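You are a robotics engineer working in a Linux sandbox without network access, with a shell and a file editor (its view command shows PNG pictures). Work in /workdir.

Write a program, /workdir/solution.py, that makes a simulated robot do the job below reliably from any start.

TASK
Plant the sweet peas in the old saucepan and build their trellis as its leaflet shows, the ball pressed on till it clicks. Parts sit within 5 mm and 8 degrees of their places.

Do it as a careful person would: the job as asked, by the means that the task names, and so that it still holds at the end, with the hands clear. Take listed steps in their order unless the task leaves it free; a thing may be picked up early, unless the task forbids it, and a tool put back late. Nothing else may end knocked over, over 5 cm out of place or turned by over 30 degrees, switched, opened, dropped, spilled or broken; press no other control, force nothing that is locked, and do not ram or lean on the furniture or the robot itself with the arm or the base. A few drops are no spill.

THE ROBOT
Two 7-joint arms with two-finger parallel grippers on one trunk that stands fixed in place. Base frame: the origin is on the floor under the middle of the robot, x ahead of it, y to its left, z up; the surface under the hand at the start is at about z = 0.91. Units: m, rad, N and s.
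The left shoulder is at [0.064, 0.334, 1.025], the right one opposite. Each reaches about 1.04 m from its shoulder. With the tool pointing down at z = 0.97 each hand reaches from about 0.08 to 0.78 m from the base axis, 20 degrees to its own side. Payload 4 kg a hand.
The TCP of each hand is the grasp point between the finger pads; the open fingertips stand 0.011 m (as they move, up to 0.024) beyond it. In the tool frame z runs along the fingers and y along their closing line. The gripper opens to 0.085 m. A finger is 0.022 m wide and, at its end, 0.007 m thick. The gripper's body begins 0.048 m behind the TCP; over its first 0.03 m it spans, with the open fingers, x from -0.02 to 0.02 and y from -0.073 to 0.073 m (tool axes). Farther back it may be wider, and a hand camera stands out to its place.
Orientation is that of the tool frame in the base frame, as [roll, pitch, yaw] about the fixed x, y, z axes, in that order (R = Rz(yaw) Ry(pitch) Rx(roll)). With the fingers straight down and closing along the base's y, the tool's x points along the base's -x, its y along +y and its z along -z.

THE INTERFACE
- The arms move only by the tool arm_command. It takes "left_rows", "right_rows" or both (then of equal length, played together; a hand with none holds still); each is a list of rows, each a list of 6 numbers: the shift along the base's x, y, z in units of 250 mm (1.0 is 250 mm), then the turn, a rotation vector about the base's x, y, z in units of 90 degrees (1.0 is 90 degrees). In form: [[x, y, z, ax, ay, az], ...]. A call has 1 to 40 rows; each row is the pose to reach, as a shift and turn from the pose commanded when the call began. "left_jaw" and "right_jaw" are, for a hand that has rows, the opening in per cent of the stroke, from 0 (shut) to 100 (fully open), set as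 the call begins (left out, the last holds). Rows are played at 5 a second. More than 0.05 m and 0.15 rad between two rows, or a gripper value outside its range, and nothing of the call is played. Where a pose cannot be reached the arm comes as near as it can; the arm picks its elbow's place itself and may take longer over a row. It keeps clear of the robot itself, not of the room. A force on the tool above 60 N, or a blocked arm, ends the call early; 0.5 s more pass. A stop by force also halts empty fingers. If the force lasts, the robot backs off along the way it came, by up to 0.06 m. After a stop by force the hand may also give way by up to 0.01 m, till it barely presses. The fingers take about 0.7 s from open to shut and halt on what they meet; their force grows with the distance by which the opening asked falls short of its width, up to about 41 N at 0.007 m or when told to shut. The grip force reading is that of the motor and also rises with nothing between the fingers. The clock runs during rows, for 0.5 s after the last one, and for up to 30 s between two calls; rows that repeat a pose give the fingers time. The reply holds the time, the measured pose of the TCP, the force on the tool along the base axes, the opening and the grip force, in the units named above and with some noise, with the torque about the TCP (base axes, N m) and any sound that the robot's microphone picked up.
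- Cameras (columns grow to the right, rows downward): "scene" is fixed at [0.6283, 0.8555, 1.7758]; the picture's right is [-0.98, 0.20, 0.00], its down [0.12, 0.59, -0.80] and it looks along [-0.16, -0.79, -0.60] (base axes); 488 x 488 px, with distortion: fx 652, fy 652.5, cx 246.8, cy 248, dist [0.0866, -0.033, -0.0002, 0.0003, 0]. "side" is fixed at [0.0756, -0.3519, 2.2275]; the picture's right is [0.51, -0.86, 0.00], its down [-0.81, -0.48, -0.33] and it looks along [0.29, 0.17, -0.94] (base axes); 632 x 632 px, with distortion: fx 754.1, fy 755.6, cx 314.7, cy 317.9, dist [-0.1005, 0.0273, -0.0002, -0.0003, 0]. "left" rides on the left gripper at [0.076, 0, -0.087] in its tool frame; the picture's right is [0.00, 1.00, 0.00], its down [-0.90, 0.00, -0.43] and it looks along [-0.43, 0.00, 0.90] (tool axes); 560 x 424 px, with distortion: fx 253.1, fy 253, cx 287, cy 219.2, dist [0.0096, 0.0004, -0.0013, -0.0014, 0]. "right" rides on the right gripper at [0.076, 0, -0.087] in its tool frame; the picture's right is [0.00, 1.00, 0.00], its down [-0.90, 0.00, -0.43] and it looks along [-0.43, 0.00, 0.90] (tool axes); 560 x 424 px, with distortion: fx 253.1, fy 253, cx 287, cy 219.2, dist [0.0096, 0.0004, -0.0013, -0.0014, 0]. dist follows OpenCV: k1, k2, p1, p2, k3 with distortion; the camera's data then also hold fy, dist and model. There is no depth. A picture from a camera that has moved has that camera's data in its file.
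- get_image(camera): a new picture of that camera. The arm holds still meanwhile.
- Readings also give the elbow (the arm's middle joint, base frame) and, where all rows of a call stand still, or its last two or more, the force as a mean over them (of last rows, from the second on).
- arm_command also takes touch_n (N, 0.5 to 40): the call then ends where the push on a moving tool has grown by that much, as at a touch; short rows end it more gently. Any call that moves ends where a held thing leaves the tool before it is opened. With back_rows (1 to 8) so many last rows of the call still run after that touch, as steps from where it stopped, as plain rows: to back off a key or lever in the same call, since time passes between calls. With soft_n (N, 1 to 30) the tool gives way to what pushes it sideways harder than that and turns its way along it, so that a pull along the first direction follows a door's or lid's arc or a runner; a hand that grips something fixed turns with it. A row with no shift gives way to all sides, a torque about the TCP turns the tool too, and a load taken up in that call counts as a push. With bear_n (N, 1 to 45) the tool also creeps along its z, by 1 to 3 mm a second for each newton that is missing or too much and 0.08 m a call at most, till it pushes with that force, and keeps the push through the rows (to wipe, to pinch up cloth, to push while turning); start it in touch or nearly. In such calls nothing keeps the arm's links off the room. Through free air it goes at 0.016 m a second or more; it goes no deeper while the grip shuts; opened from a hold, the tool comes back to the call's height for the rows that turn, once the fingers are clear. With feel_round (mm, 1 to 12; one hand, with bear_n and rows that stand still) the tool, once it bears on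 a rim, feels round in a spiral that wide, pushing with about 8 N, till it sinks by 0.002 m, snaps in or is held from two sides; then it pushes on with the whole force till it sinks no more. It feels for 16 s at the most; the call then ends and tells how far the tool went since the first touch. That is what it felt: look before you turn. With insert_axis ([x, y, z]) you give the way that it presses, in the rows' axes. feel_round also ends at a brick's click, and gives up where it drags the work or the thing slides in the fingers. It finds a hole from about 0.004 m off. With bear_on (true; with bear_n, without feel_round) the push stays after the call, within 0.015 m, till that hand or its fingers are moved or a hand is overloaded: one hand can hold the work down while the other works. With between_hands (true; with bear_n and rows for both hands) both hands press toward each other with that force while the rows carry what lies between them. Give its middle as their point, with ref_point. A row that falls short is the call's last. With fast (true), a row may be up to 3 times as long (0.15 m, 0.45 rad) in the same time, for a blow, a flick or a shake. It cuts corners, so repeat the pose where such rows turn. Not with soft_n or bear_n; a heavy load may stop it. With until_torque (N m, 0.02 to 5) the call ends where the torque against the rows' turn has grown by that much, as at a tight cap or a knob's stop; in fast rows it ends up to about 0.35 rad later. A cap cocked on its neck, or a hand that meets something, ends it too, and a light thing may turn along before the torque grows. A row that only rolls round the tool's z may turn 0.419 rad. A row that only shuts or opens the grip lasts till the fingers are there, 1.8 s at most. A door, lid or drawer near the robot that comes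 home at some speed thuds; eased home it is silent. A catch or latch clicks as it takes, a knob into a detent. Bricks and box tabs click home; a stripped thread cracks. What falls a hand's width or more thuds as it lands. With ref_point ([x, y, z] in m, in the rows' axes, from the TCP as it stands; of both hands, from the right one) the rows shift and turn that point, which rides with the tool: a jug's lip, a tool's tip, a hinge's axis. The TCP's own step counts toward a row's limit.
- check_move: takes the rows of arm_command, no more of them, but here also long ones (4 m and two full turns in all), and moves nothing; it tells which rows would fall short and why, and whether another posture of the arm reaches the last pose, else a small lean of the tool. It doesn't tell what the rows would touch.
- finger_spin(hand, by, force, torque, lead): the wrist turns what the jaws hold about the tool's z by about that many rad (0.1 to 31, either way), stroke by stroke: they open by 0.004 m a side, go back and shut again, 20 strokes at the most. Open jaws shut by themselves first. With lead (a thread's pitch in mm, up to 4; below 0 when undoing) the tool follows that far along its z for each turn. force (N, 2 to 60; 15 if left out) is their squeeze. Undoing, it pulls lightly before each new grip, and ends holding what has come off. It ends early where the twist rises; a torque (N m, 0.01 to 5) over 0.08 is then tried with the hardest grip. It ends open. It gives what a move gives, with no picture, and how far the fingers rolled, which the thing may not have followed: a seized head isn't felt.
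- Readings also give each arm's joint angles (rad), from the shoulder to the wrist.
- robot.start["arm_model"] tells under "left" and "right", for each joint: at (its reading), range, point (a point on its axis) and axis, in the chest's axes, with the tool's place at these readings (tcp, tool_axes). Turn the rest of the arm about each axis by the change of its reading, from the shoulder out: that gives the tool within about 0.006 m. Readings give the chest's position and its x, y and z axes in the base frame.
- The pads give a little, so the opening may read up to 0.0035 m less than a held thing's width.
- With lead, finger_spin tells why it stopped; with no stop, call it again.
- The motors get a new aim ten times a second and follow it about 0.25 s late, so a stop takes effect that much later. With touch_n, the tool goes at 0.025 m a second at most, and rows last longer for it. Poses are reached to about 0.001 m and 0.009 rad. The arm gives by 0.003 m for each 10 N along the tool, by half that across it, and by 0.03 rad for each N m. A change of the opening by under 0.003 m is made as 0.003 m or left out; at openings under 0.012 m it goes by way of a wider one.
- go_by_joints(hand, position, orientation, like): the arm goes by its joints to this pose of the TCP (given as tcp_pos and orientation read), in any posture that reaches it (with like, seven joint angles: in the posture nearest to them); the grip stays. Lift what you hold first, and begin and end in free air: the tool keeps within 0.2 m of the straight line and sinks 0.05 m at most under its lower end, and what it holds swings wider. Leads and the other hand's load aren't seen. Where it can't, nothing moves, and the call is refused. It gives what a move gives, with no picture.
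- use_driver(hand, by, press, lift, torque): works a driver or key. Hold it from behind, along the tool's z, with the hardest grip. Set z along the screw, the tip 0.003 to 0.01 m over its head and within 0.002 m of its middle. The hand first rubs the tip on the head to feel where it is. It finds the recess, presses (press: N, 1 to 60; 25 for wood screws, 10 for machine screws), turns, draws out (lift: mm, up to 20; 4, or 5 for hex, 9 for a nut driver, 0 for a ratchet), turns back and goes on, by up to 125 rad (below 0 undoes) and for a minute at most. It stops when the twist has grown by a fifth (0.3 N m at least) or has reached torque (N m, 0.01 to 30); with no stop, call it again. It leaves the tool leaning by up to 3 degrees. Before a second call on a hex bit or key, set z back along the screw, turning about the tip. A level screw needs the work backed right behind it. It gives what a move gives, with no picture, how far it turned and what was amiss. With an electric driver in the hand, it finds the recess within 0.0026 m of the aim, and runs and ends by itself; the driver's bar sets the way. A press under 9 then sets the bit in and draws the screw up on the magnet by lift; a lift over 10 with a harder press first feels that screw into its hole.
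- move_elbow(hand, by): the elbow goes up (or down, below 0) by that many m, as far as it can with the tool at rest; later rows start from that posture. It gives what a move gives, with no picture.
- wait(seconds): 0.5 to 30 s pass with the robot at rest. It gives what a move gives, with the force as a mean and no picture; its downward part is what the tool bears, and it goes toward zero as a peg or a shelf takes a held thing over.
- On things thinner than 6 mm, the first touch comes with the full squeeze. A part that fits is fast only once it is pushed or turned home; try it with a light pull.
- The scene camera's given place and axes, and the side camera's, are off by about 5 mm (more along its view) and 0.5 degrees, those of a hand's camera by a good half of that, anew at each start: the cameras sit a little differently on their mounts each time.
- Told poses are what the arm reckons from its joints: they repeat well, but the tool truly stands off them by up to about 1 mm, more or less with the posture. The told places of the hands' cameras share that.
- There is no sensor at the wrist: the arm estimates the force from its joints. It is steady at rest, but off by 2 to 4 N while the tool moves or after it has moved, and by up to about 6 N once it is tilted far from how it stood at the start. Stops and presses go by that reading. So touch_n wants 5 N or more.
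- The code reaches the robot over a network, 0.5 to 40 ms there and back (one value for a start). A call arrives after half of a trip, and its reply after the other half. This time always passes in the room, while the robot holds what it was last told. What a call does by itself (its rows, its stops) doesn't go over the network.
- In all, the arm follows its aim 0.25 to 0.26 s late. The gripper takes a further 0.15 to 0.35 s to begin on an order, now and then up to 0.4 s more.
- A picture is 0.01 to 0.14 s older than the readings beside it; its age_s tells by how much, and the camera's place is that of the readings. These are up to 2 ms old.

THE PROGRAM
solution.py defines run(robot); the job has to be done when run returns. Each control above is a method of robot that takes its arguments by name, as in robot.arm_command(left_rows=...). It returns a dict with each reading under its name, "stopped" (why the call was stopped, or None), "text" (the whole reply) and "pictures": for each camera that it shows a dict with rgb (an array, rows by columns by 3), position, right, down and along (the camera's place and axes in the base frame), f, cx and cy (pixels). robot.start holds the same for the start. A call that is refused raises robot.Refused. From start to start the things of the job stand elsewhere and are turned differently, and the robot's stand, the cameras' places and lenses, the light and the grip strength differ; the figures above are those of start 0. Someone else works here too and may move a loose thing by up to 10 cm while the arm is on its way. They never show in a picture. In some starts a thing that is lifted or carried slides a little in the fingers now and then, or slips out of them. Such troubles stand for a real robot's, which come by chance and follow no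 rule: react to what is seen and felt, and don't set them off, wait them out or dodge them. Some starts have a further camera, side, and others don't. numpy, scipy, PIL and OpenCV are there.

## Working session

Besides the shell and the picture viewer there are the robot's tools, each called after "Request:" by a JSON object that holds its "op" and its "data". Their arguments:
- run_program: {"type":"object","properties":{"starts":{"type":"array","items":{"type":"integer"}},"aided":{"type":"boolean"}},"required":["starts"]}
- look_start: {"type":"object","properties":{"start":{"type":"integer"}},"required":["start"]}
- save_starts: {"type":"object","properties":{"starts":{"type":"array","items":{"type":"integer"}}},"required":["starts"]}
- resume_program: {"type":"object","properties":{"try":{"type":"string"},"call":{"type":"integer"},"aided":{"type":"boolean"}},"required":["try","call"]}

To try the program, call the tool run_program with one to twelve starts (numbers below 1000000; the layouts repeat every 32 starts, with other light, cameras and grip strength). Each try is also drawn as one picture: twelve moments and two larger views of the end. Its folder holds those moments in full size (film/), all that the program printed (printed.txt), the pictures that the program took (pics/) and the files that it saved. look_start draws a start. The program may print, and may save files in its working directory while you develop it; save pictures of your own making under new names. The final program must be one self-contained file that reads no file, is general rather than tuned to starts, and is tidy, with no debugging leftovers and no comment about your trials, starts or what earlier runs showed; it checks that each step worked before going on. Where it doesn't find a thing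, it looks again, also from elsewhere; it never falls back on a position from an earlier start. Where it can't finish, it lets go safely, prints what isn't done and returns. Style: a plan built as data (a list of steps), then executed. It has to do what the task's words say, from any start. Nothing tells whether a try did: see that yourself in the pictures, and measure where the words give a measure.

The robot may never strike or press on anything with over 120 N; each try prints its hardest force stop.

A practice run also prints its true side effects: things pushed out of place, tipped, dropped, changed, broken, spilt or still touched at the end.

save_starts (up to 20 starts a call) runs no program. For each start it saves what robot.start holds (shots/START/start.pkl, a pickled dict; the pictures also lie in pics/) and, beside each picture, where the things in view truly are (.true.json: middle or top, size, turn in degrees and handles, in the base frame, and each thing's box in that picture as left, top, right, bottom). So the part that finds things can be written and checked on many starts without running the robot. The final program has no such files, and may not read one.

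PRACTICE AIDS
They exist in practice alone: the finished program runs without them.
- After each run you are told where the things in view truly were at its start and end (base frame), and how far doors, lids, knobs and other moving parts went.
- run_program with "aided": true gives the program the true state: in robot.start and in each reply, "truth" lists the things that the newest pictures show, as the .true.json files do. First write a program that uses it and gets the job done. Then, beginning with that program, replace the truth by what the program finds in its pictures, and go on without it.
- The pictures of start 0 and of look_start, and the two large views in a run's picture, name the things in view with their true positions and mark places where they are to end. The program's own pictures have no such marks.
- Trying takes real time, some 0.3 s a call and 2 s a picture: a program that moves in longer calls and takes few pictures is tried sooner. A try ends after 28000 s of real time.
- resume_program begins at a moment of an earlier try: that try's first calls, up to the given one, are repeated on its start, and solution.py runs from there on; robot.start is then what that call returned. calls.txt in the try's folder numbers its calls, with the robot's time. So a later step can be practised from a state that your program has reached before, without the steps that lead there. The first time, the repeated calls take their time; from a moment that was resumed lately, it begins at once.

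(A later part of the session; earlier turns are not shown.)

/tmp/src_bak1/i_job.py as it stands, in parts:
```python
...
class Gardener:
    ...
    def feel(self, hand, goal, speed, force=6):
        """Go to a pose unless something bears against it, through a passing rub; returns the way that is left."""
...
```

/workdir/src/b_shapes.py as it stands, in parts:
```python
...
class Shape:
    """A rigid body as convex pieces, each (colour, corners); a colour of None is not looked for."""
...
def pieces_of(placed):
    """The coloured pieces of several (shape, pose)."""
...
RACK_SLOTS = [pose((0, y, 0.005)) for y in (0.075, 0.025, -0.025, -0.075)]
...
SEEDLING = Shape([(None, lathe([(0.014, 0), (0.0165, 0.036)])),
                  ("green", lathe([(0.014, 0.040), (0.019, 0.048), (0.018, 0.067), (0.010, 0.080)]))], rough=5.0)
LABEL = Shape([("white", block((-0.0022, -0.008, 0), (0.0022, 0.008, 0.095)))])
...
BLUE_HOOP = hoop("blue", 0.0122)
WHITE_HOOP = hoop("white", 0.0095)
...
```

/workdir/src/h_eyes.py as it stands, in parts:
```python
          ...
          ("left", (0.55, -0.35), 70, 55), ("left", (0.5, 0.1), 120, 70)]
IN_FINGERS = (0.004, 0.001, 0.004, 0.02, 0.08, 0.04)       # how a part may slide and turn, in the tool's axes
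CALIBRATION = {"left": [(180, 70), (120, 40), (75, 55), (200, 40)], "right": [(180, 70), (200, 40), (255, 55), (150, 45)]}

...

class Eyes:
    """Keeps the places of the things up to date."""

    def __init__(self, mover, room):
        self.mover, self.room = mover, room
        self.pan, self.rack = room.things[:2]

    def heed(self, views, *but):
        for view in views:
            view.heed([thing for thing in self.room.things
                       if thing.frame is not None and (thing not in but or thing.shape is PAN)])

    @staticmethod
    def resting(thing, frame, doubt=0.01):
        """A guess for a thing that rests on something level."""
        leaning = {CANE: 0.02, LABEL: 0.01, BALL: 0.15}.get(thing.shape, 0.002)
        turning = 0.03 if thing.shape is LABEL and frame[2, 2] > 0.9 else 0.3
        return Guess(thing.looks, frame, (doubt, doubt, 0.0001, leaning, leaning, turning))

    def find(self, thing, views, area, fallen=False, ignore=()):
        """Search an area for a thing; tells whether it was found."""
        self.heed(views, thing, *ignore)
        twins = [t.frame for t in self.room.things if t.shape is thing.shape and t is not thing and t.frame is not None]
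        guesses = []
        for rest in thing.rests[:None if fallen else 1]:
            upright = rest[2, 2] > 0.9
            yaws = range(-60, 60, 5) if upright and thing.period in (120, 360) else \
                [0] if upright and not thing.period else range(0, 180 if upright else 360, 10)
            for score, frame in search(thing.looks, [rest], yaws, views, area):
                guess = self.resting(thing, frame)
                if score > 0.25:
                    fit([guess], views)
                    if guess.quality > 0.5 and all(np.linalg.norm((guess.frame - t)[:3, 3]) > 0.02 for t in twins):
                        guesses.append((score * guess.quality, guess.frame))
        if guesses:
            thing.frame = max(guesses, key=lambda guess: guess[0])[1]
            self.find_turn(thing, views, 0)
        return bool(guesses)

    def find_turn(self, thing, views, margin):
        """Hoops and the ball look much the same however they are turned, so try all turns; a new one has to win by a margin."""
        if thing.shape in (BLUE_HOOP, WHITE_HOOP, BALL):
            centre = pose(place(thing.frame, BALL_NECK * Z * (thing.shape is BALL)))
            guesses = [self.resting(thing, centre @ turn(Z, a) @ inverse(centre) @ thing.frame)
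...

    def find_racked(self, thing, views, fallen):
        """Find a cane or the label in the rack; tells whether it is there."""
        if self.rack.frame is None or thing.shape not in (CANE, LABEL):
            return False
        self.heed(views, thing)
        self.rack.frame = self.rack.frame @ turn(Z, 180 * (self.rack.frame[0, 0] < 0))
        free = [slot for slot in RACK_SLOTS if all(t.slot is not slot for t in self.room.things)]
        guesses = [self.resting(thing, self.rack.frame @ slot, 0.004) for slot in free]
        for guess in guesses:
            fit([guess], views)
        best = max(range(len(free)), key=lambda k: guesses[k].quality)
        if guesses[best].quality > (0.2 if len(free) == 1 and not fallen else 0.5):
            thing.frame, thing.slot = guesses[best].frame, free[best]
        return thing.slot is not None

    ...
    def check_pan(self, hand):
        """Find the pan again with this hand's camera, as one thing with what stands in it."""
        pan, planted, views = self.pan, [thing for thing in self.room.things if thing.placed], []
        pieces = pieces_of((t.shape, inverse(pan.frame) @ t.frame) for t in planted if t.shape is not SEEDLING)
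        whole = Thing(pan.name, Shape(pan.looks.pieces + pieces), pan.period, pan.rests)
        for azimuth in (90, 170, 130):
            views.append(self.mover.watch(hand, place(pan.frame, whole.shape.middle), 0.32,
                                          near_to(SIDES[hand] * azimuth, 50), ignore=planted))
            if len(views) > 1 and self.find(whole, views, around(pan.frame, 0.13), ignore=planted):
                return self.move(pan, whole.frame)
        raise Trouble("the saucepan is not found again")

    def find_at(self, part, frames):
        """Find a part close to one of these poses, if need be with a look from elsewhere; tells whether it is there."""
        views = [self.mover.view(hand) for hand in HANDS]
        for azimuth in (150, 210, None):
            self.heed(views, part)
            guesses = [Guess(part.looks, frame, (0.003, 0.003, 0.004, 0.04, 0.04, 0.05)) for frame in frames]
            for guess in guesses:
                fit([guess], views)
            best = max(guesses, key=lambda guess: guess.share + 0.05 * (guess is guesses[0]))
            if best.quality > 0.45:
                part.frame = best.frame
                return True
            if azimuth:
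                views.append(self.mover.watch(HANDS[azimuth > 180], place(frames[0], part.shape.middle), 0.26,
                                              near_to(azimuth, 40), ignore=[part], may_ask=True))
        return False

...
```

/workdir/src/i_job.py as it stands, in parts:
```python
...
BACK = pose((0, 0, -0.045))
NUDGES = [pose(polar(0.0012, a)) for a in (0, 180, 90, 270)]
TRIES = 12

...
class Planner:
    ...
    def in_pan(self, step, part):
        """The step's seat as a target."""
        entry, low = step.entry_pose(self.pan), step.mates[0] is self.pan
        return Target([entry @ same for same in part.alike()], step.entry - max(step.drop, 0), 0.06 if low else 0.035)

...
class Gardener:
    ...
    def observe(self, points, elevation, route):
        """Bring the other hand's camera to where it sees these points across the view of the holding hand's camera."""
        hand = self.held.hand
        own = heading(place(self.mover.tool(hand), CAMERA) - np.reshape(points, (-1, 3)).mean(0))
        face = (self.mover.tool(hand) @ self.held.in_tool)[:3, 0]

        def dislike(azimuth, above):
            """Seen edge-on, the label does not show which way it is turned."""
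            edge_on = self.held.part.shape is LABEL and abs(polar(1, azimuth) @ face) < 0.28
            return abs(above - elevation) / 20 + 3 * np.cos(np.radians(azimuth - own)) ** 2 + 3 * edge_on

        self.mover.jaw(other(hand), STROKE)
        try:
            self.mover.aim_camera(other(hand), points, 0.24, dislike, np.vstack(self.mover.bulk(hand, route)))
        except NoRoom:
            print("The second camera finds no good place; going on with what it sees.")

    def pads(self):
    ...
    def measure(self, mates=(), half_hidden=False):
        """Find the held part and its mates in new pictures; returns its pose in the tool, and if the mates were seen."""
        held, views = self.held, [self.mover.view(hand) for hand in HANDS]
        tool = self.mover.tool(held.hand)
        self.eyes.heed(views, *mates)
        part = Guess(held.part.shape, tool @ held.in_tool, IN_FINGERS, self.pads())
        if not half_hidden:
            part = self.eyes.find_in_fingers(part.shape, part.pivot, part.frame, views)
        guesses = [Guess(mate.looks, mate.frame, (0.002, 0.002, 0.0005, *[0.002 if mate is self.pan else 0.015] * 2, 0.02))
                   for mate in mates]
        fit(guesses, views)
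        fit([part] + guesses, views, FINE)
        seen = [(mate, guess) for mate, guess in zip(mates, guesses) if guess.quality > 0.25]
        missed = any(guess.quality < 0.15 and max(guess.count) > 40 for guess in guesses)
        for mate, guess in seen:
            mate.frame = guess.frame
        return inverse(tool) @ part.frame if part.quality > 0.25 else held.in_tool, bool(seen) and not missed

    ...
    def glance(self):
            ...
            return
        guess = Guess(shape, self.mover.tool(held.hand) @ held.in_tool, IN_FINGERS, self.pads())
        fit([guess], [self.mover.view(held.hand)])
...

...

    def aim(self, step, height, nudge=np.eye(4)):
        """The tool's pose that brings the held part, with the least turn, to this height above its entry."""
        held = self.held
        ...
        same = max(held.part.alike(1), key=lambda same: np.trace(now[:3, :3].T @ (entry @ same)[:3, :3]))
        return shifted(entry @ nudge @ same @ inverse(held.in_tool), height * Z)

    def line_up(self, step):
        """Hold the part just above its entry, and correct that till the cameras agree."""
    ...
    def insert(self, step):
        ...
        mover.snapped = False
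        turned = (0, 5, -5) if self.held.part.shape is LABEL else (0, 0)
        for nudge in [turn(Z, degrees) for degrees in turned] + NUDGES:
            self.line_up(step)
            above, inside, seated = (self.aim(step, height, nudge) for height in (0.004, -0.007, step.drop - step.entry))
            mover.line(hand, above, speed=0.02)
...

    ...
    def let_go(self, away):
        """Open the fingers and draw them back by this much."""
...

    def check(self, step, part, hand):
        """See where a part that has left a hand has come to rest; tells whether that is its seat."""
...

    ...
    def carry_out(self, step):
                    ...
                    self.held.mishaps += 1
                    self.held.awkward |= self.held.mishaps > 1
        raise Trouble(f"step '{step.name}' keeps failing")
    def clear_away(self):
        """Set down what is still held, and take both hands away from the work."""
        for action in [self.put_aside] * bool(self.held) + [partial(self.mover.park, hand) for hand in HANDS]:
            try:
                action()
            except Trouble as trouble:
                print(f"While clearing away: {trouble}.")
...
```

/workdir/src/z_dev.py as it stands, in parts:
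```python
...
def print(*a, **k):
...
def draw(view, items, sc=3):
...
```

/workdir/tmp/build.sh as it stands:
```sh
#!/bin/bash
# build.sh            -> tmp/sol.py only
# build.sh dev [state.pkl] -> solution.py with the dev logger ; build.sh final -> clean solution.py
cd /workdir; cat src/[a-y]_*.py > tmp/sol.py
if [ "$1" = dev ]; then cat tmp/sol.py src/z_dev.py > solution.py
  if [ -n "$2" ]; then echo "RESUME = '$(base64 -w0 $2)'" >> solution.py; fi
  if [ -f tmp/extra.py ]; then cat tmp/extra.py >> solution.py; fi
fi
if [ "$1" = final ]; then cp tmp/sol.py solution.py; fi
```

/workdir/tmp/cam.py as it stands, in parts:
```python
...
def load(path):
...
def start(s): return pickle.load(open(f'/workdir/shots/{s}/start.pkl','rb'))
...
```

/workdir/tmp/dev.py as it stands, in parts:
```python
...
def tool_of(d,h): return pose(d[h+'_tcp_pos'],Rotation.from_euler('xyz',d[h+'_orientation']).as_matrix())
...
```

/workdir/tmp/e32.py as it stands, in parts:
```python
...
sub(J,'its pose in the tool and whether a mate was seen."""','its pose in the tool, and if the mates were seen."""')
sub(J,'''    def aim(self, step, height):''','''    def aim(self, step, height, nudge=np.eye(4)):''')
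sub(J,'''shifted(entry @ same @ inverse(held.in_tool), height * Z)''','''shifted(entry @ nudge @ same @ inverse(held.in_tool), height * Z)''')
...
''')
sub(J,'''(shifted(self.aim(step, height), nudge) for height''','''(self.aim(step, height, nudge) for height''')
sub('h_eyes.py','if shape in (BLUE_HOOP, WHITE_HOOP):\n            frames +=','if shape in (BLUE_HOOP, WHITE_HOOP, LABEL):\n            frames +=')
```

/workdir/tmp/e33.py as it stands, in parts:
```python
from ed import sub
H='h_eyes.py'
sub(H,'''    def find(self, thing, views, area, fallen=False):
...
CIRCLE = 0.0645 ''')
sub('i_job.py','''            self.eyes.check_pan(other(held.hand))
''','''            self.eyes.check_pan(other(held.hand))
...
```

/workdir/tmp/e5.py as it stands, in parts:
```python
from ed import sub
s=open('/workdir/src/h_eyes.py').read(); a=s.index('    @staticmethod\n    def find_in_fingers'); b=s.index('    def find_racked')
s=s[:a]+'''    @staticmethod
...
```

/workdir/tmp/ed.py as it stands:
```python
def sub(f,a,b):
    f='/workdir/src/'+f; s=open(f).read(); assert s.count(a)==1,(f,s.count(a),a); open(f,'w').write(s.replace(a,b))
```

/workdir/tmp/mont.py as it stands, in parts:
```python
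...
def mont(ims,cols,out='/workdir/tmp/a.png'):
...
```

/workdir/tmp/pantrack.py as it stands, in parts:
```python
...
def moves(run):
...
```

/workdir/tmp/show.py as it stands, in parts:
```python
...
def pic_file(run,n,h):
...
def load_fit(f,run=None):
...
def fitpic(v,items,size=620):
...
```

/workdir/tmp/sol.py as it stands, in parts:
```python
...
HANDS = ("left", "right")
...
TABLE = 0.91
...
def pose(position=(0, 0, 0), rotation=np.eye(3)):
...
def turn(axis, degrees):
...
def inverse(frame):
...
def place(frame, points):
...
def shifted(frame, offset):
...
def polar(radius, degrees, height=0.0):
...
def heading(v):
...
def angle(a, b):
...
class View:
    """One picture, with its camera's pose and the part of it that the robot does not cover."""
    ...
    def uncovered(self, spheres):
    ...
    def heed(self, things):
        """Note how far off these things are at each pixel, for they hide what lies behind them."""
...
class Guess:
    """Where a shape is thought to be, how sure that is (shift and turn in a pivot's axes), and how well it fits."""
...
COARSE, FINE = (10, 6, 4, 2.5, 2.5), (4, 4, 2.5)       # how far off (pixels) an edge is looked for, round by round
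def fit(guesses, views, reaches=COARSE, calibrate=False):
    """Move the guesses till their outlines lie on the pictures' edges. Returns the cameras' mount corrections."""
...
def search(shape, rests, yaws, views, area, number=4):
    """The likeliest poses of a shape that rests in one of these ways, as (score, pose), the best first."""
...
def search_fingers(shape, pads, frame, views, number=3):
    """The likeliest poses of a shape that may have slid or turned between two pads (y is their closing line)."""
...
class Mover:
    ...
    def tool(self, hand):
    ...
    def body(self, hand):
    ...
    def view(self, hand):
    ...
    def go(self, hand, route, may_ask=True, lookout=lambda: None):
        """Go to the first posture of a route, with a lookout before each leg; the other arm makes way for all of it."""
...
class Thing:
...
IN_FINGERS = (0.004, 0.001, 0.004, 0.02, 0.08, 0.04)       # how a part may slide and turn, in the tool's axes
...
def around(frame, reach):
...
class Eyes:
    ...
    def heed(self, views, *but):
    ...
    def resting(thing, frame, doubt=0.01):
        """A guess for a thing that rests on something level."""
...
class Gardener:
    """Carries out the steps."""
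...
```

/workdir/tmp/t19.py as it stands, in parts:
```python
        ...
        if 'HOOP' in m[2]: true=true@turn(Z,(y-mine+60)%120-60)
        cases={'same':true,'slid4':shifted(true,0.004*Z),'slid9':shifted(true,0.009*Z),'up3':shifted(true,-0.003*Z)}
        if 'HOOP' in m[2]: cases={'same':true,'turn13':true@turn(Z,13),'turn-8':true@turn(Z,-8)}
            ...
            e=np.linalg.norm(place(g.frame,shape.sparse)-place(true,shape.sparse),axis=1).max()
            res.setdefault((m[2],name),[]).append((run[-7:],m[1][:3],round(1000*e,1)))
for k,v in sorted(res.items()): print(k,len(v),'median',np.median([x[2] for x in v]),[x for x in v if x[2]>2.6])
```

```bash
cd /workdir/tmp; cat > replay.py <<'E'
"""rebuild a Gardener and views of a logged run"""
from show import *
from pantrack import moves
def gardener(run,state,start_no):
    F=NS(start=cam.start(start_no%32),Refused=Exception); G=Gardener(F); st=pickle.load(open(state,'rb')); G.mover.mounts=st['mounts']; G.room.floor,G.room.wall,G.room.back=st['room']
    for t,(f,p,l),k in zip(G.room.things,st['things'],st['slots']): t.frame,t.placed,t.looks,t.slot=f,p,getattr(sol,l),None if k is None else RACK_SLOTS[k]
    return G
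def views_at(G,run,calls):
    out=[]; k=0
    for n,name,a,r in moves(run):
        if name!='get_image': G.mover.readings=r; continue
        k+=1
        if n in calls:
            h=a['camera']; v=View(cam.load(pic_file('/workdir/runs/'+run,k,h)[0]),h,G.mover.mounts[h],np.vstack([G.mover.body(x) for x in HANDS])); v.number=n; out.append(v)
    return out
E
cat > t20.py <<'E'
from replay import *
G=gardener('027_start35','st.pkl',35); V=views_at(G,'027_start35',(367,369,371)); pan=G.pan; planted=[t for t in G.room.things if t.placed]
S=Shape(pan.looks.pieces+pieces_of((t.shape,inverse(pan.frame)@t.frame) for t in planted if t.shape is not SEEDLING))
G.eyes.heed(V,*planted); best=None
for score,frame in search(S,pan.rests,range(-60,60,5),V,around(pan.frame,0.13)):
    g=G.eyes.resting(Thing('',S,360,[]),frame); fit([g],V); print(round(score,2),frame[:2,3],heading(frame[:3,0]),g.frame[:2,3],heading(g.frame[:3,0]),g.match,g.count); best=best or g
mont.mont([fitpic(v,[(S,best.frame)],560) for v in V],3)
E
python t20.py
```

```text
0.24 [ 0.5153 -0.194 ] -14.999999999999998 [ 0.5225 -0.1914] -13.59574815053651 [512.0310668945312, 537.511962890625, 631.294189453125] [952, 986, 1013]
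0.17 [ 0.4733 -0.164 ] 45.0 [ 0.4693 -0.1624] 48.039050542805015 [145.75025939941406, 42.947105407714844, 75.15116882324219] [908, 970, 953]
0.16 [ 0.5063 -0.068 ] 29.999999999999996 [ 0.5055 -0.0689] 28.554828312713745 [96.21728515625, 71.88958740234375, 107.15348815917969] [766, 1050, 786]
0.16 [ 0.5543 -0.104 ] -20.0 [ 0.5541 -0.1016] -22.292876801853893 [65.96492004394531, 25.885467529296875, 11.220479965209961] [792, 901, 764]
```

```bash
cd /workdir/tmp; cat > e34.py <<'E'
from ed import sub
H='h_eyes.py'
sub(H,'def find(self, thing, views, area, fallen=False, ignore=()):','def find(self, thing, views, area, fallen=False, ignore=(), least_score=0.25):')
sub(H,'if score > 0.25:','if score > least_score:')
sub(H,'ignore=planted):\n                return self.move','ignore=planted, least_score=0):\n                return self.move')
E
python e34.py; grep -B6 -A3 -m1 "slipped" ../runs/022_start7/log.txt | cut -c1-210; echo; for s in 44 46 39 47; do grep -B2 -E "has slid" ../runs/024_start$s/log.txt | grep "grip #" | cut -c1-140; grep -E "choose (white|ball)" ../runs/024_start$s/log.txt | cut -c1-90; done
```

```text
  #170 t242 r arm jaw=26 p[ 0.3424 -0.1755  1.0819] F[-0.4  0.   2. ] w0.0228 g0  
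  #172 t248 r go_  p[ 0.5131 -0.339   1.1271] F[-1.2  0.1  3.2] w0.0228 g0  qerr 0.10
  fit 173_confirm_35: ? [-0.8 0.4 0.0|-0.0 0.0 -0.1] 975/1054
  #175 t252 r arm touch=8 p[ 0.5518 -0.3349  1.1056] F[ 0.6 -1.2  2.7] w0.0228 g0  
  #176 t253 r arm jaw=0 p[ 0.5509 -0.3359  1.1055] F[-0.9 -0.6  2.8] w0.0075 g25  
  #177 t254 r arm  p[ 0.5523 -0.3364  1.149 ] F[-0.6 -0.5  2.5] w0.0000 g20 stopped in row 7 (right hand): the held thing left the tool 
The cane 1 has slipped out of the fingers.
  #179 t256 r arm jaw=17 p[ 0.5515 -0.3362  1.1498] F[-0.8 -0.5  1.2] w0.0150 g0  
  #180 t257 r arm touch=8 p[ 0.5514 -0.3362  1.1497] F[-0.8 -0.4  1.2] w0.0150 g0  
  fit 186_confirm_36: ? [1.2 0.4 -0.2|0.2 0.2 -1.5] 901/1067,470/523

  grip #312 moved 10.7 mytilt 1 white hoop: err[4.0 2.6 -0.3] true z[1.25, 1.268] tilt 1 yaw 159.0 (mine -209.8)
  grip #318 moved 12.0 mytilt 0 white hoop: err[3.1 1.1 -0.2] true z[1.251, 1.267] tilt 0 yaw 159.0 (mine -200.8)
choose white hoop right aside False leeway 0 w 0.0186 tilt 40 az 90 above 1 at [ 0.3647 -0
choose white hoop right aside False leeway 0 w 0.007 tilt 20 az 180 above 0 at [ 0.3903 -0
choose ball right aside False leeway 0 w 0.03 tilt 88 az 0 above 1 at [ 0.2555 -0.2323  0.
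  grip #205 moved 9.3 mytilt 2 cane 1: err[3.9 -1.2 -0.9] true z[1.046, 1.336] tilt 0 yaw -45.0 (mine -45.2)
  grip #212 moved 9.9 mytilt 2 cane 1: err[0.3 -0.2 -3.6] true z[1.046, 1.337] tilt 2 yaw -15.0 (mine -15.5)
choose white hoop right aside False leeway 0 w 0.0186 tilt 40 az -90 above 1 at [ 0.3138 -
choose white hoop right aside False leeway 0 w 0.0186 tilt 40 az -90 above 1 at [ 0.3141 -
choose white hoop right aside False leeway 0 w 0.0186 tilt 40 az 90 above 1 at [ 0.3395 -0
choose ball right aside False leeway 0 w 0.03 tilt 75 az 0 above 1 at [ 0.3784 -0.2333  0.
  grip #339 moved 97.2 mytilt 65 dome: err[-18.9 1.1 46.5] true z[0.868, 1.053] tilt 65 yaw -79.0 (mine -119.5)
  grip #384 moved 8.4 mytilt 17 ball: err[0.2 -0.1 2.4] true z[1.306, 1.351] tilt 9 yaw -109.0 (mine -7.5)
choose white hoop right aside False leeway 0 w 0.0186 tilt 50 az 90 above 1 at [ 0.368  -0
choose ball right aside False leeway 0 w 0.03 tilt 75 az 0 above 0 at [ 0.5886 -0.1011  0.
  grip #152 moved 8.3 mytilt 0 label: err[-0.2 -0.4 8.6] true z[0.995, 1.09] tilt 0 yaw -89.0 (mine -90.9)
choose white hoop right aside False leeway 0 w 0.0186 tilt 40 az 90 above 1 at [ 0.3386 -0
choose ball right aside False leeway 0 w 0.03 tilt 60 az 0 above 1 at [ 0.2625 -0.3067  0.
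```

```bash
cd /workdir/tmp; bash build.sh; grep -hE "fit (205|212)_meas" ../runs/024_start46/log.txt | cut -c1-130; grep -hE "fit (312|318)_meas" ../runs/024_start44/log.txt | cut -c1-100; python - <<'E'
from show import *
ims=[]
for run,n in (('024_start47',152),('024_start46',205),('024_start46',212),('024_start44',312)):
    f=glob.glob(f'/workdir/runs/{run}/fit_{n}_measure*')[0]; d=load_fit(f)
    ims+=[fitpic(v,[(d['shapes'][0],d['after'][0])],520 if n!=312 else 430) for v in d['views']]
cv2.imwrite('a.png',np.hstack([cv2.copyMakeBorder(i,0,530-i.shape[0],0,4,0) for i in ims]))
E
```

```text
  fit 205_measure_44: CANE [0.2 -0.3 -0.7|0.0 0.3 -0.0] 87/148,199/264; SMALL_MARKS [-0.0 -0.1 -0.0|-0.0 0.0 -0.0] 28/35,18/21
  fit 212_measure_46: CANE [-0.0 -0.1 0.1|-0.0 -0.0 -0.0] 165/189,196/270; SMALL_MARKS [-0.1 -0.0 0.0|-0.0 -0.0 0.0] 33/36,17/17
  fit 312_measure_69: WHITE_HOOP [0.3 -0.2 0.3|-0.0 -0.0 -0.1] 296/561,285/576; CANE [-0.3 0.2 -0.1|
  fit 318_measure_70: WHITE_HOOP [-0.1 0.2 0.3|0.1 -0.0 0.5] 384/548,396/581; CANE [0.3 -0.1 -0.2|-0
```

View /workdir/tmp/a.png

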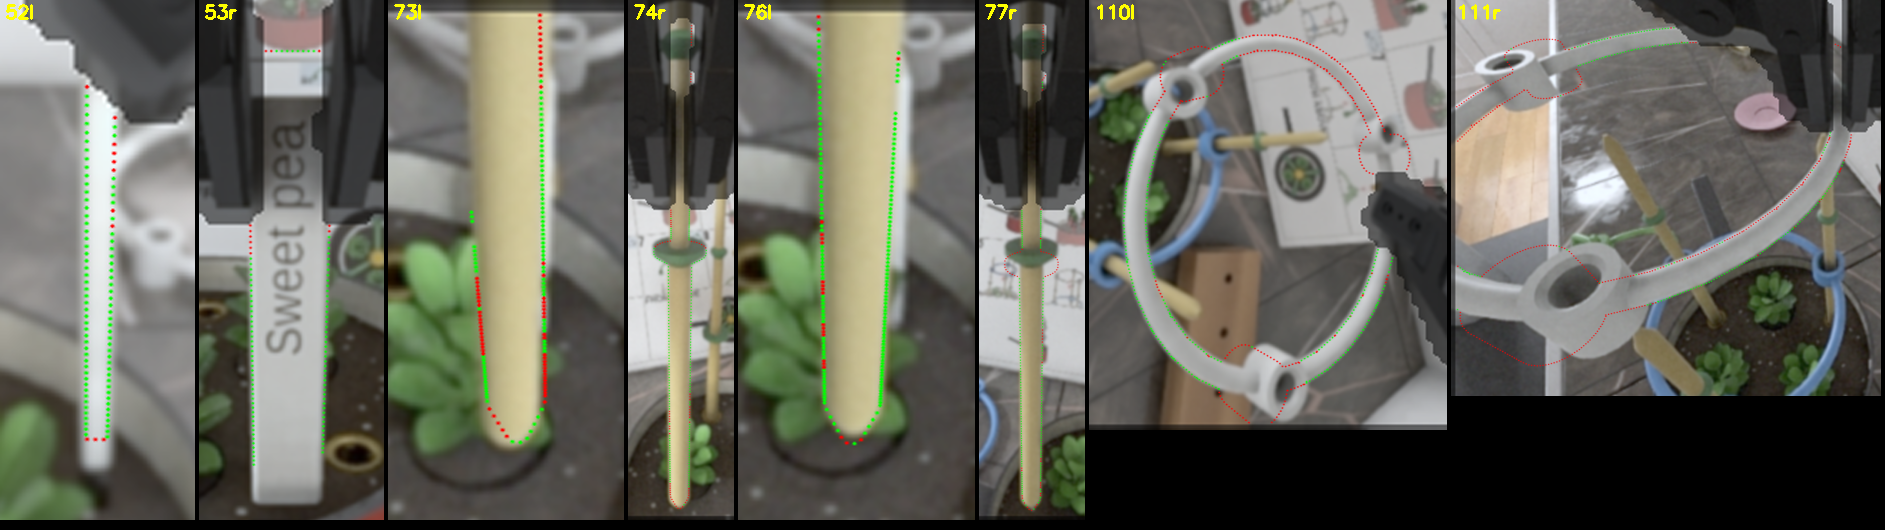

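```bash
cd /workdir/tmp; sed -n '/choose white/,/grip #312/p' ../runs/024_start44/log.txt | grep -E "confirm|jaw=0" | cut -c1-130; cat > t21.py <<'E'
from replay import *
run='024_start44'; c=sorted(glob.glob(f'/workdir/runs/{run}/fit_*confirm*'),key=lambda f:int(f.split('_')[-1][:-4])); c=[f for f in c if int(f.split('fit_')[1][:3])<312][-1]
fr=pickle.load(open(c,'rb'))['after'][0]; M=moves(run); n0=int(c.split('fit_')[1][:3])
r=[r for n,nm,k,r in M if n>n0 and k.get('right_jaw')==0][0]; in_tool=inverse(tool_of(r,'right'))@fr
r=[r for n,nm,k,r in M if n<312 and nm!='get_image'][-1]; prior=tool_of(r,'right')@in_tool
d=load_fit(glob.glob(f'/workdir/runs/{run}/fit_312_measure*')[0]); pads=d['before'][0][3]; V=d['views']
print('prior yaw',(heading(prior[:3,0])-90)%120,'true',159%120)
for a in (0,6,12,18,24,30,-6,-12):
    g=Guess(WHITE_HOOP,prior@turn(Z,a),IN_FINGERS,pads); fit([g],V); print(a,round((heading(g.frame[:3,0])-90)%120,1),round(g.share,2),round(angle(g.frame[:3,2],Z),1))
E
python t21.py
```

```text
  fit 287_confirm_66: WHITE_HOOP [-0.1 0.2 -0.0|-0.0 0.0 3.9] 14/512
  fit 291_confirm_67: WHITE_HOOP [0.0 -0.0 -0.0|0.0 0.0 0.6] 382/397,72/82,277/282
  fit 298_confirm_68: WHITE_HOOP [-0.7 -0.5 0.0|-0.0 -0.0 0.2] 460/586
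  #301 t429 r arm jaw=0 p[ 0.3935 -0.2616  0.9403] F[ 0.4 -2.8  1. ] w0.0072 g40  
prior yaw 30.281526895029117 true 39
0 29.9 0.14 2.3
6 36.9 0.18 2.8
12 43.1 0.22 2.7
18 50.5 0.18 3.1
24 54.6 0.17 3.1
30 59.4 0.15 3.0
-6 25.4 0.17 3.2
-12 19.4 0.19 3.2
```

```bash
cd /workdir; for r in runs/02[2-4]_*; do awk -v r=${r#runs/} '/^choose/{c=$0; f=($3=="hoop" && $10=="0.007")} f && /grip #/ && /CANE/==0 {n=split(c,a," "); print r, a[2], "tilt",a[12],"az",a[14],"above",a[16], $2,$3,$4, $(NF-5),$(NF-4),$(NF-2),$NF; k++; if(k%2==0) f=0}' $r/log.txt; done | head -30
```

```text
022_start6 white tilt 20 az 150 above 0 #289 moved 0.0 tilt 0 -87.0 -86.3)
022_start6 white tilt 20 az 150 above 0 #292 moved 0.0 tilt 11 152.0 -208.7)
023_start12 white tilt 20 az -60 above 1 #333 moved 15.9 tilt 5 19.0 31.4)
023_start12 white tilt 20 az -60 above 1 #339 moved 3.7 tilt 1 18.0 30.8)
024_start42 white tilt 20 az 150 above 0 #292 moved 2.1 tilt 0 31.0 30.5)
024_start42 white tilt 20 az 150 above 0 #295 moved 1.5 tilt 0 30.0 30.8)
024_start44 white tilt 20 az 180 above 0 #312 moved 10.7 tilt 1 159.0 -209.8)
024_start44 white tilt 20 az 180 above 0 #318 moved 12.0 tilt 0 159.0 -200.8)
```

```bash
cd /workdir/tmp; python - <<'E'
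import re
f='/workdir/src/h_eyes.py'; s=open(f).read()
a=s.index('    @staticmethod\n    def find_in_fingers'); b=s.index('    def find_racked')
s=s[:a]+'''    @staticmethod
    def find_in_fingers(shape, pads, frame, views):
        """The best guess for a held part, which may have slid between the pads and turned about its own axis."""
        def merit(guess):
            """The farther a guess is from where the part was, the better it has to fit."""
            moved = np.linalg.norm(place(guess.frame, shape.sparse) - place(frame, shape.sparse), axis=1).max()
            return guess.share - min(1.5 * moved, 0.15) - 0.01 * (guess is not still)

        def best_of(so_far, frames):
            guesses = [Guess(shape, candidate, IN_FINGERS, pads) for candidate in frames]
            for guess in guesses:
                fit([guess], views)
            return max([so_far] + [guess for guess in guesses if guess.quality > 0.45], key=merit)

        still = Guess(shape, frame, IN_FINGERS, pads)
        fit([still], views, FINE)
        best = best_of(still, [shifted(frame, -depth * Z) for depth in (0, 0.006, 0.012, 0.018, 0.024)])
        if shape is not SEEDLING:
            best = best_of(best, search_fingers(shape, pads, frame, views))
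        if shape in (BLUE_HOOP, WHITE_HOOP, LABEL):
            best = best_of(best, [best.frame @ turn(Z, degrees) for degrees in (-24, -18, -12, -6, 6, 12, 18, 24)])
        return best

'''+s[b:]
open(f,'w').write(s)
from ed import sub
sub('i_job.py','''        if not half_hidden:
''','''        for view in views if part.shape is LABEL else ():
            view.free *= view.uncovered(np.array([[*place(part.frame, 0.1 * Z), 0.018]]))    # its top is in shadow
        if not half_hidden:
''')
E
bash build.sh; cat >> t21.py <<'E'
g=Eyes.find_in_fingers(WHITE_HOOP,pads,prior,V); print('found',round((heading(g.frame[:3,0])-90)%120,1),round(g.share,2),(g.frame-prior)[:3,3])
E
python t21.py | tail -1; sed -i "s/        cases={'same':true,'slid4'/        for v in d['views'] if m[2]=='LABEL' else (): v.free*=v.uncovered(np.array([[*place(true,0.1*Z),0.018]]))\n&/" t19.py; python t19.py LABEL '024_*'
```

```text
found 40.0 0.65 [-0.0037 -0.0094  0.0003]
('LABEL', 'same') 24 median 1.0 [('start32', '155', np.float64(4.8))]
('LABEL', 'slid4') 24 median 1.2 [('start32', '152', np.float64(5.7)), ('start32', '155', np.float64(5.7)), ('start35', '161', np.float64(3.6))]
('LABEL', 'slid9') 24 median 1.35 [('start32', '152', np.float64(5.7)), ('start32', '155', np.float64(9.7)), ('start35', '161', np.float64(3.6)), ('start36', '147', np.float64(8.3)), ('start38', '154', np.float64(6.1)), ('start39', '148', np.float64(9.0)), ('start45', '149', np.float64(8.2)), ('start47', '152', np.float64(7.2))]
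('LABEL', 'up3') 24 median 1.2 [('start32', '152', np.float64(5.8)), ('start32', '155', np.float64(5.7)), ('start33', '161', np.float64(2.9)), ('start35', '161', np.float64(2.9)), ('start44', '141', np.float64(3.6))]
```

```bash
cd /workdir/tmp; sed -e "s/round(1000\*e,1)))/round(float(1000*e),1),np.round(difference(true,g.frame)*[1e3,1e3,1e3,57,57,57]).astype(int).tolist(),[round(heading(place(inverse(true),v.frame[:3,3]))) for v in d['views']],[f'{a:.0f}\/{b}' for a,b in zip(g.match,g.count)]))/" t19.py > t19b.py; python t19b.py LABEL 024_start32 024_start35 | cut -c1-420
```

```text
('LABEL', 'same') 4 median 1.05 [('start32', '155', 4.8, [-2, 1, 0, 0, 1, -17], [71, 154], ['45/45', '77/102'])]
('LABEL', 'slid4') 4 median 4.65 [('start32', '152', 5.7, [-3, 1, 1, 0, 0, -19], [70, 154], ['54/92', '70/135']), ('start32', '155', 5.7, [-2, 1, 4, 0, 0, -13], [71, 154], ['49/49', '79/104']), ('start35', '161', 3.6, [0, 0, 4, 0, 0, 0], [90, 159], ['79/96', '68/104'])]
('LABEL', 'slid9') 4 median 4.65 [('start32', '152', 5.7, [-3, 1, 1, 0, 0, -19], [70, 154], ['54/92', '70/135']), ('start32', '155', 9.7, [-2, 1, 8, 0, 0, -23], [71, 154], ['49/49', '79/107']), ('start35', '161', 3.6, [0, 0, 4, 0, 0, 0], [90, 159], ['79/96', '69/104'])]
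('LABEL', 'up3') 4 median 4.3 [('start32', '152', 5.8, [-3, 1, 1, 0, 0, -19], [70, 154], ['54/92', '71/135']), ('start32', '155', 5.7, [-2, 1, -3, 0, 1, -17], [71, 154], ['45/45', '77/102']), ('start35', '161', 2.9, [0, 0, -3, 0, 0, 0], [90, 159], ['75/99', '68/102'])]
```

```bash
cd /workdir/tmp; grep -E "choose label|grip #15[25]" ../runs/024_start32/log.txt | cut -c1-140; python - <<'E'
from show import *
ims=[]
for run,n in (('024_start32',152),('024_start32',155)):
    f=glob.glob(f'/workdir/runs/{run}/fit_{n}_measure*')[0]; d=load_fit(f)
    ims+=[fitpic(v,[(d['shapes'][0],d['after'][0])],420) for v in d['views']]
    ims.append(cv2.resize(draw(d['views'][0],[(d['shapes'][0],d['after'][0])],1),None,fx=1,fy=1))
cv2.imwrite('a.png',np.hstack([cv2.copyMakeBorder(i,0,430-i.shape[0],0,4,0) for i in ims]))
E
```

```text
choose label right aside False leeway 0.004 w 0.016 tilt 50 az -25 above 0 at [ 0.4867 -0.4397  0.9151]
  grip #152 moved 1.1 mytilt 1 label: err[-0.1 0.5 0.2] true z[1.045, 1.14] tilt 1 yaw -85.0 (mine -84.0)
  grip #155 moved 0.6 mytilt 1 label: err[-0.4 0.5 0.6] true z[0.995, 1.091] tilt 0 yaw -86.0 (mine -84.5)
```

View /workdir/tmp/a.png

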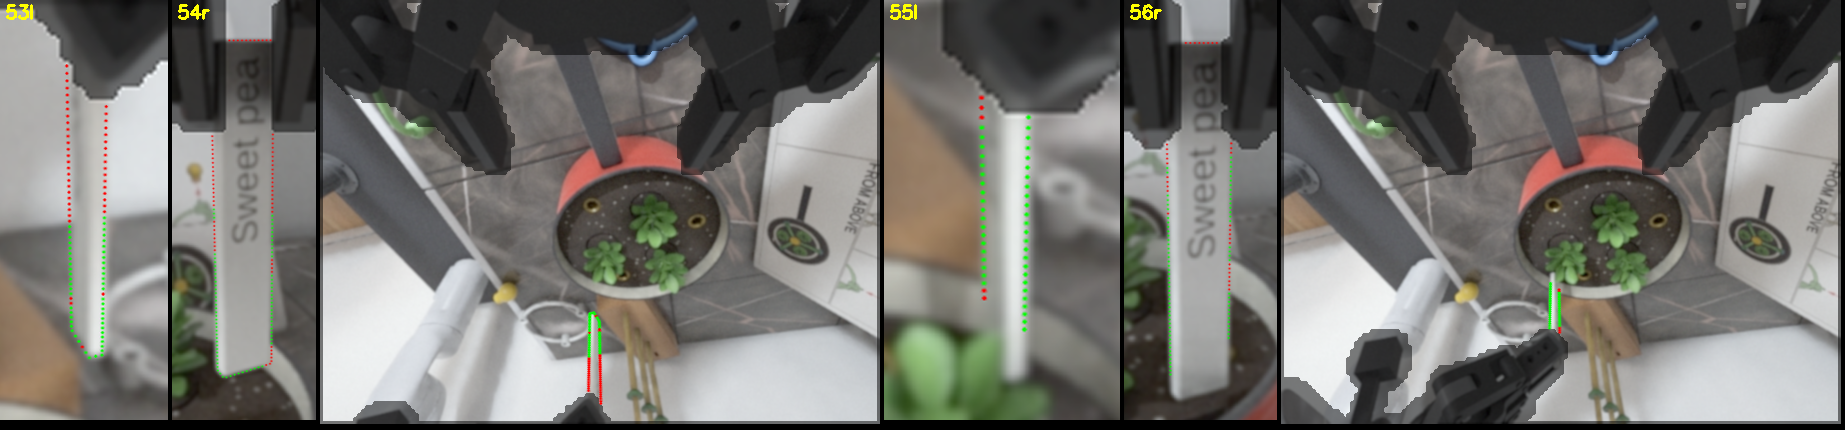

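```bash
cd /workdir/tmp; cat > e35.py <<'E'
from ed import sub
J,H='i_job.py','h_eyes.py'
sub(J,'''        face = (self.mover.tool(hand) @ self.held.in_tool)[:3, 0]

        def dislike(azimuth, above):
            """Seen edge-on, the label does not show which way it is turned."""
            edge_on = self.held.part.shape is LABEL and abs(polar(1, azimuth) @ face) < 0.28
            return abs(above - elevation) / 20 + 3 * np.cos(np.radians(azimuth - own)) ** 2 + 3 * edge_on
''','''
        def dislike(azimuth, above):
            return abs(above - elevation) / 20 + 3 * np.cos(np.radians(azimuth - own)) ** 2
''')
sub(H,'''IN_FINGERS = (0.004, 0.001, 0.004, 0.02, 0.08, 0.04)       # how a part may slide and turn, in the tool's axes
''','')
sub(H,'''class Eyes:''','''def in_fingers(shape, frame, pads):
    """A guess for a part between two pads. The label's outline says little about its turn, so that is kept."""
    if shape is LABEL:
        return Guess(shape, frame, (0.004, 0.002, 0.004, 0.03, 0.08, 0.0005), pose(pads[:3, 3], frame[:3, :3]))
    return Guess(shape, frame, (0.004, 0.001, 0.004, 0.02, 0.08, 0.04), pads)


class Eyes:''')
sub(H,'[Guess(shape, candidate, IN_FINGERS, pads) for','[in_fingers(shape, candidate, pads) for')
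sub(H,'still = Guess(shape, frame, IN_FINGERS, pads)','still = in_fingers(shape, frame, pads)')
sub(H,'if shape in (BLUE_HOOP, WHITE_HOOP, LABEL):\n            best','if shape in (BLUE_HOOP, WHITE_HOOP):\n            best')
sub(H,'(0.003, 0.003, 0.004, 0.04, 0.04, 0.05)','(0.003, 0.003, 0.004, 0.04, 0.04, 0.02)')
sub(J,'part = Guess(held.part.shape, tool @ held.in_tool, IN_FINGERS, self.pads())','part = in_fingers(held.part.shape, tool @ held.in_tool, self.pads())')
sub(J,'self.eyes.find_in_fingers(part.shape, part.pivot, part.frame, views)','self.eyes.find_in_fingers(part.shape, self.pads(), part.frame, views)')
sub(J,'guess = Guess(shape, self.mover.tool(held.hand) @ held.in_tool, IN_FINGERS, self.pads())','guess = in_fingers(shape, self.mover.tool(held.hand) @ held.in_tool, self.pads())')
sub(J,'''        turned = (0, 5, -5) if self.held.part.shape is LABEL else (0, 0)
        for nudge in [turn(Z, degrees) for degrees in turned] + NUDGES:
            self.line_up(step)
''','''        twists = LABEL_TWISTS if self.held.part.shape is LABEL else (0, 0)
        for degrees, nudge in [(degrees, np.zeros(3)) for degrees in twists] + [(0, nudge) for nudge in NUDGES]:
            self.held.in_tool = self.held.in_tool @ turn(Z, degrees)
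            self.line_up(step)
''')
sub(J,'(self.aim(step, height, nudge) for height','(shifted(self.aim(step, height), nudge) for height')
sub(J,'def aim(self, step, height, nudge=np.eye(4)):','def aim(self, step, height):')
sub(J,'entry @ nudge @ same','entry @ same')
sub(J,'''NUDGES = [pose(polar(0.0012, a)) for a in (0, 180, 90, 270)]
''','''NUDGES = [polar(0.0012, a) for a in (0, 180, 90, 270)]
LABEL_TWISTS = np.diff([0, 0, 5, -5, 10, -10, 0])     # degrees from one try to the next
''')
sub(J,'self.held.awkward |= self.held.mishaps > 1','self.held.awkward |= self.held.mishaps > 1 and self.held.part.shape is not LABEL')
# letting go at the end
sub(J,'''        for action in [self.put_aside] * bool(self.held) + [partial(self.mover.park, hand) for hand in HANDS]:
            try:
                action()
''','''        setting_down = [self.put_aside, self.put_aside, self.put_down]
        for action in setting_down + [partial(self.mover.park, hand) for hand in HANDS]:
            try:
                if self.held or action not in setting_down:
                    action()
''')
sub(J,'''    def check(self, step, part, hand):''','''    def put_down(self):
        """Lower the held part onto whatever is under it, and let go."""
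        hand = self.held.hand
        if len(self.mover.loads[hand]):
            lowest = place(self.mover.tool(hand) @ self.held.in_tool, self.held.part.shape.cloud)[:, 2].min()
            self.mover.feel(hand, shifted(self.mover.tool(hand), (TABLE - lowest) * Z), 0.025)
        self.let_go(0.05 * Z)

    def check(self, step, part, hand):''')
E
python e35.py; sed -i "s/Guess(WHITE_HOOP,prior@turn(Z,a),IN_FINGERS,pads)/in_fingers(WHITE_HOOP,prior@turn(Z,a),pads)/" t21.py; bash build.sh dev runs/024_start38/state_133.pkl; grep -E "^ *13[0-9]\b" ../runs/024_start38/calls.txt | tr '\n' ';'; grep -c REFUSED ../runs/024_start38/log.txt; python - <<'E'
from pantrack import moves
print([(n,nm[:5]) for n,nm,k,r in moves('024_start38') if 129<n<140])
E
```

```text
130 189.7 s arm_command;131 192.2 s arm_command;132 192.3 s get_image;133 192.4 s get_image;134 194.6 s arm_command;135 196.3 s go_by_joints;136 199.5 s go_by_joints;137 201.1 s go_by_joints;138 201.1 s get_image;139 201.9 s arm_command;4
[(130, 'arm_c'), (131, 'arm_c'), (132, 'get_i'), (133, 'get_i'), (134, 'arm_c'), (135, 'go_by'), (136, 'go_by'), (137, 'go_by'), (138, 'get_i'), (139, 'arm_c')]
```

```bash
cd /workdir; ls; wc -l src/*; cat tmp/build.sh
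```

```text
pics
runs
shots
solution.py
src
start0
tmp
   109 src/a_geometry.py
   119 src/b_shapes.py
   307 src/c_vision.py
   126 src/d_arm.py
    85 src/e_room.py
   352 src/f_mover.py
   124 src/g_plan.py
   246 src/h_eyes.py
   438 src/i_job.py
   125 src/z_dev.py
  2031 total
#!/bin/bash
# build.sh            -> tmp/sol.py only
# build.sh dev [state.pkl] -> solution.py with the dev logger ; build.sh final -> clean solution.py
cd /workdir; cat src/[a-y]_*.py > tmp/sol.py
if [ "$1" = dev ]; then cat tmp/sol.py src/z_dev.py > solution.py
  if [ -n "$2" ]; then echo "RESUME = '$(base64 -w0 $2)'" >> solution.py; fi
  if [ -f tmp/extra.py ]; then cat tmp/extra.py >> solution.py; fi
fi
if [ "$1" = final ]; then cp tmp/sol.py solution.py; fi
```

Request:
{"op": "resume_program", "data": {"try": "024_start38", "call": 133, "aided": true}}

```text
start 38: the program ran to its end; ended at 544 s after 256 calls; force stops 0; side effects: none; picture: runs/028_start38/film.png
truly, at the start (base frame, m): old red saucepan middle [0.521, -0.037, 0.962], turned -88.0 degrees; white trellis hoop middle [0.435, -0.335, 0.918], turned -87.0 degrees; sweet pea seedling middle [0.357, -0.02, 0.951], turned -90.0 degrees; blue trellis hoop middle [0.604, 0.101, 0.918], turned -105.0 degrees; sweet pea seedling middle [0.677, -0.155, 0.951], turned -80.0 degrees; beaded cane middle [0.581, -0.374, 1.06], turned -94.0 degrees; sweet pea label middle [0.578, -0.424, 0.962], turned -94.0 degrees; sweet pea seedling middle [0.382, -0.104, 0.951], turned 51.0 degrees; beaded cane middle [0.585, -0.324, 1.06], turned -94.0 degrees; beaded cane middle [0.588, -0.274, 1.06], turned -94.0 degrees; green trellis dome middle [0.428, 0.161, 0.948], turned -74.0 degrees; yellow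 ball finial middle [0.358, -0.451, 0.925], turned 19.0 degrees; cane rack middle [0.583, -0.349, 0.93], turned -94.0 degrees
truly, at the end (base frame, m): old red saucepan middle [0.521, -0.037, 0.962], turned -88.0 degrees; white trellis hoop middle [0.523, -0.104, 1.156], turned 153.0 degrees; sweet pea seedling middle [0.484, -0.105, 0.991], turned -118.0 degrees; blue trellis hoop middle [0.527, -0.101, 1.083], turned -87.0 degrees; sweet pea seedling middle [0.544, -0.136, 0.991], turned -80.0 degrees; beaded cane middle [0.494, -0.159, 1.07], turned -54.0 degrees; sweet pea label middle [0.461, -0.141, 0.998], turned -92.0 degrees; sweet pea seedling middle [0.543, -0.068, 0.991], turned 41.0 degrees; beaded cane middle [0.49, -0.048, 1.07], turned -57.0 degrees; beaded cane middle [0.588, -0.099, 1.07], turned -72.0 degrees; green trellis dome middle [0.54, -0.102, 1.237], turned -88.0 degrees; yellow ball finial middle [0.524, -0.102, 1.283], turned 173.0 degrees
All steps are done.
```

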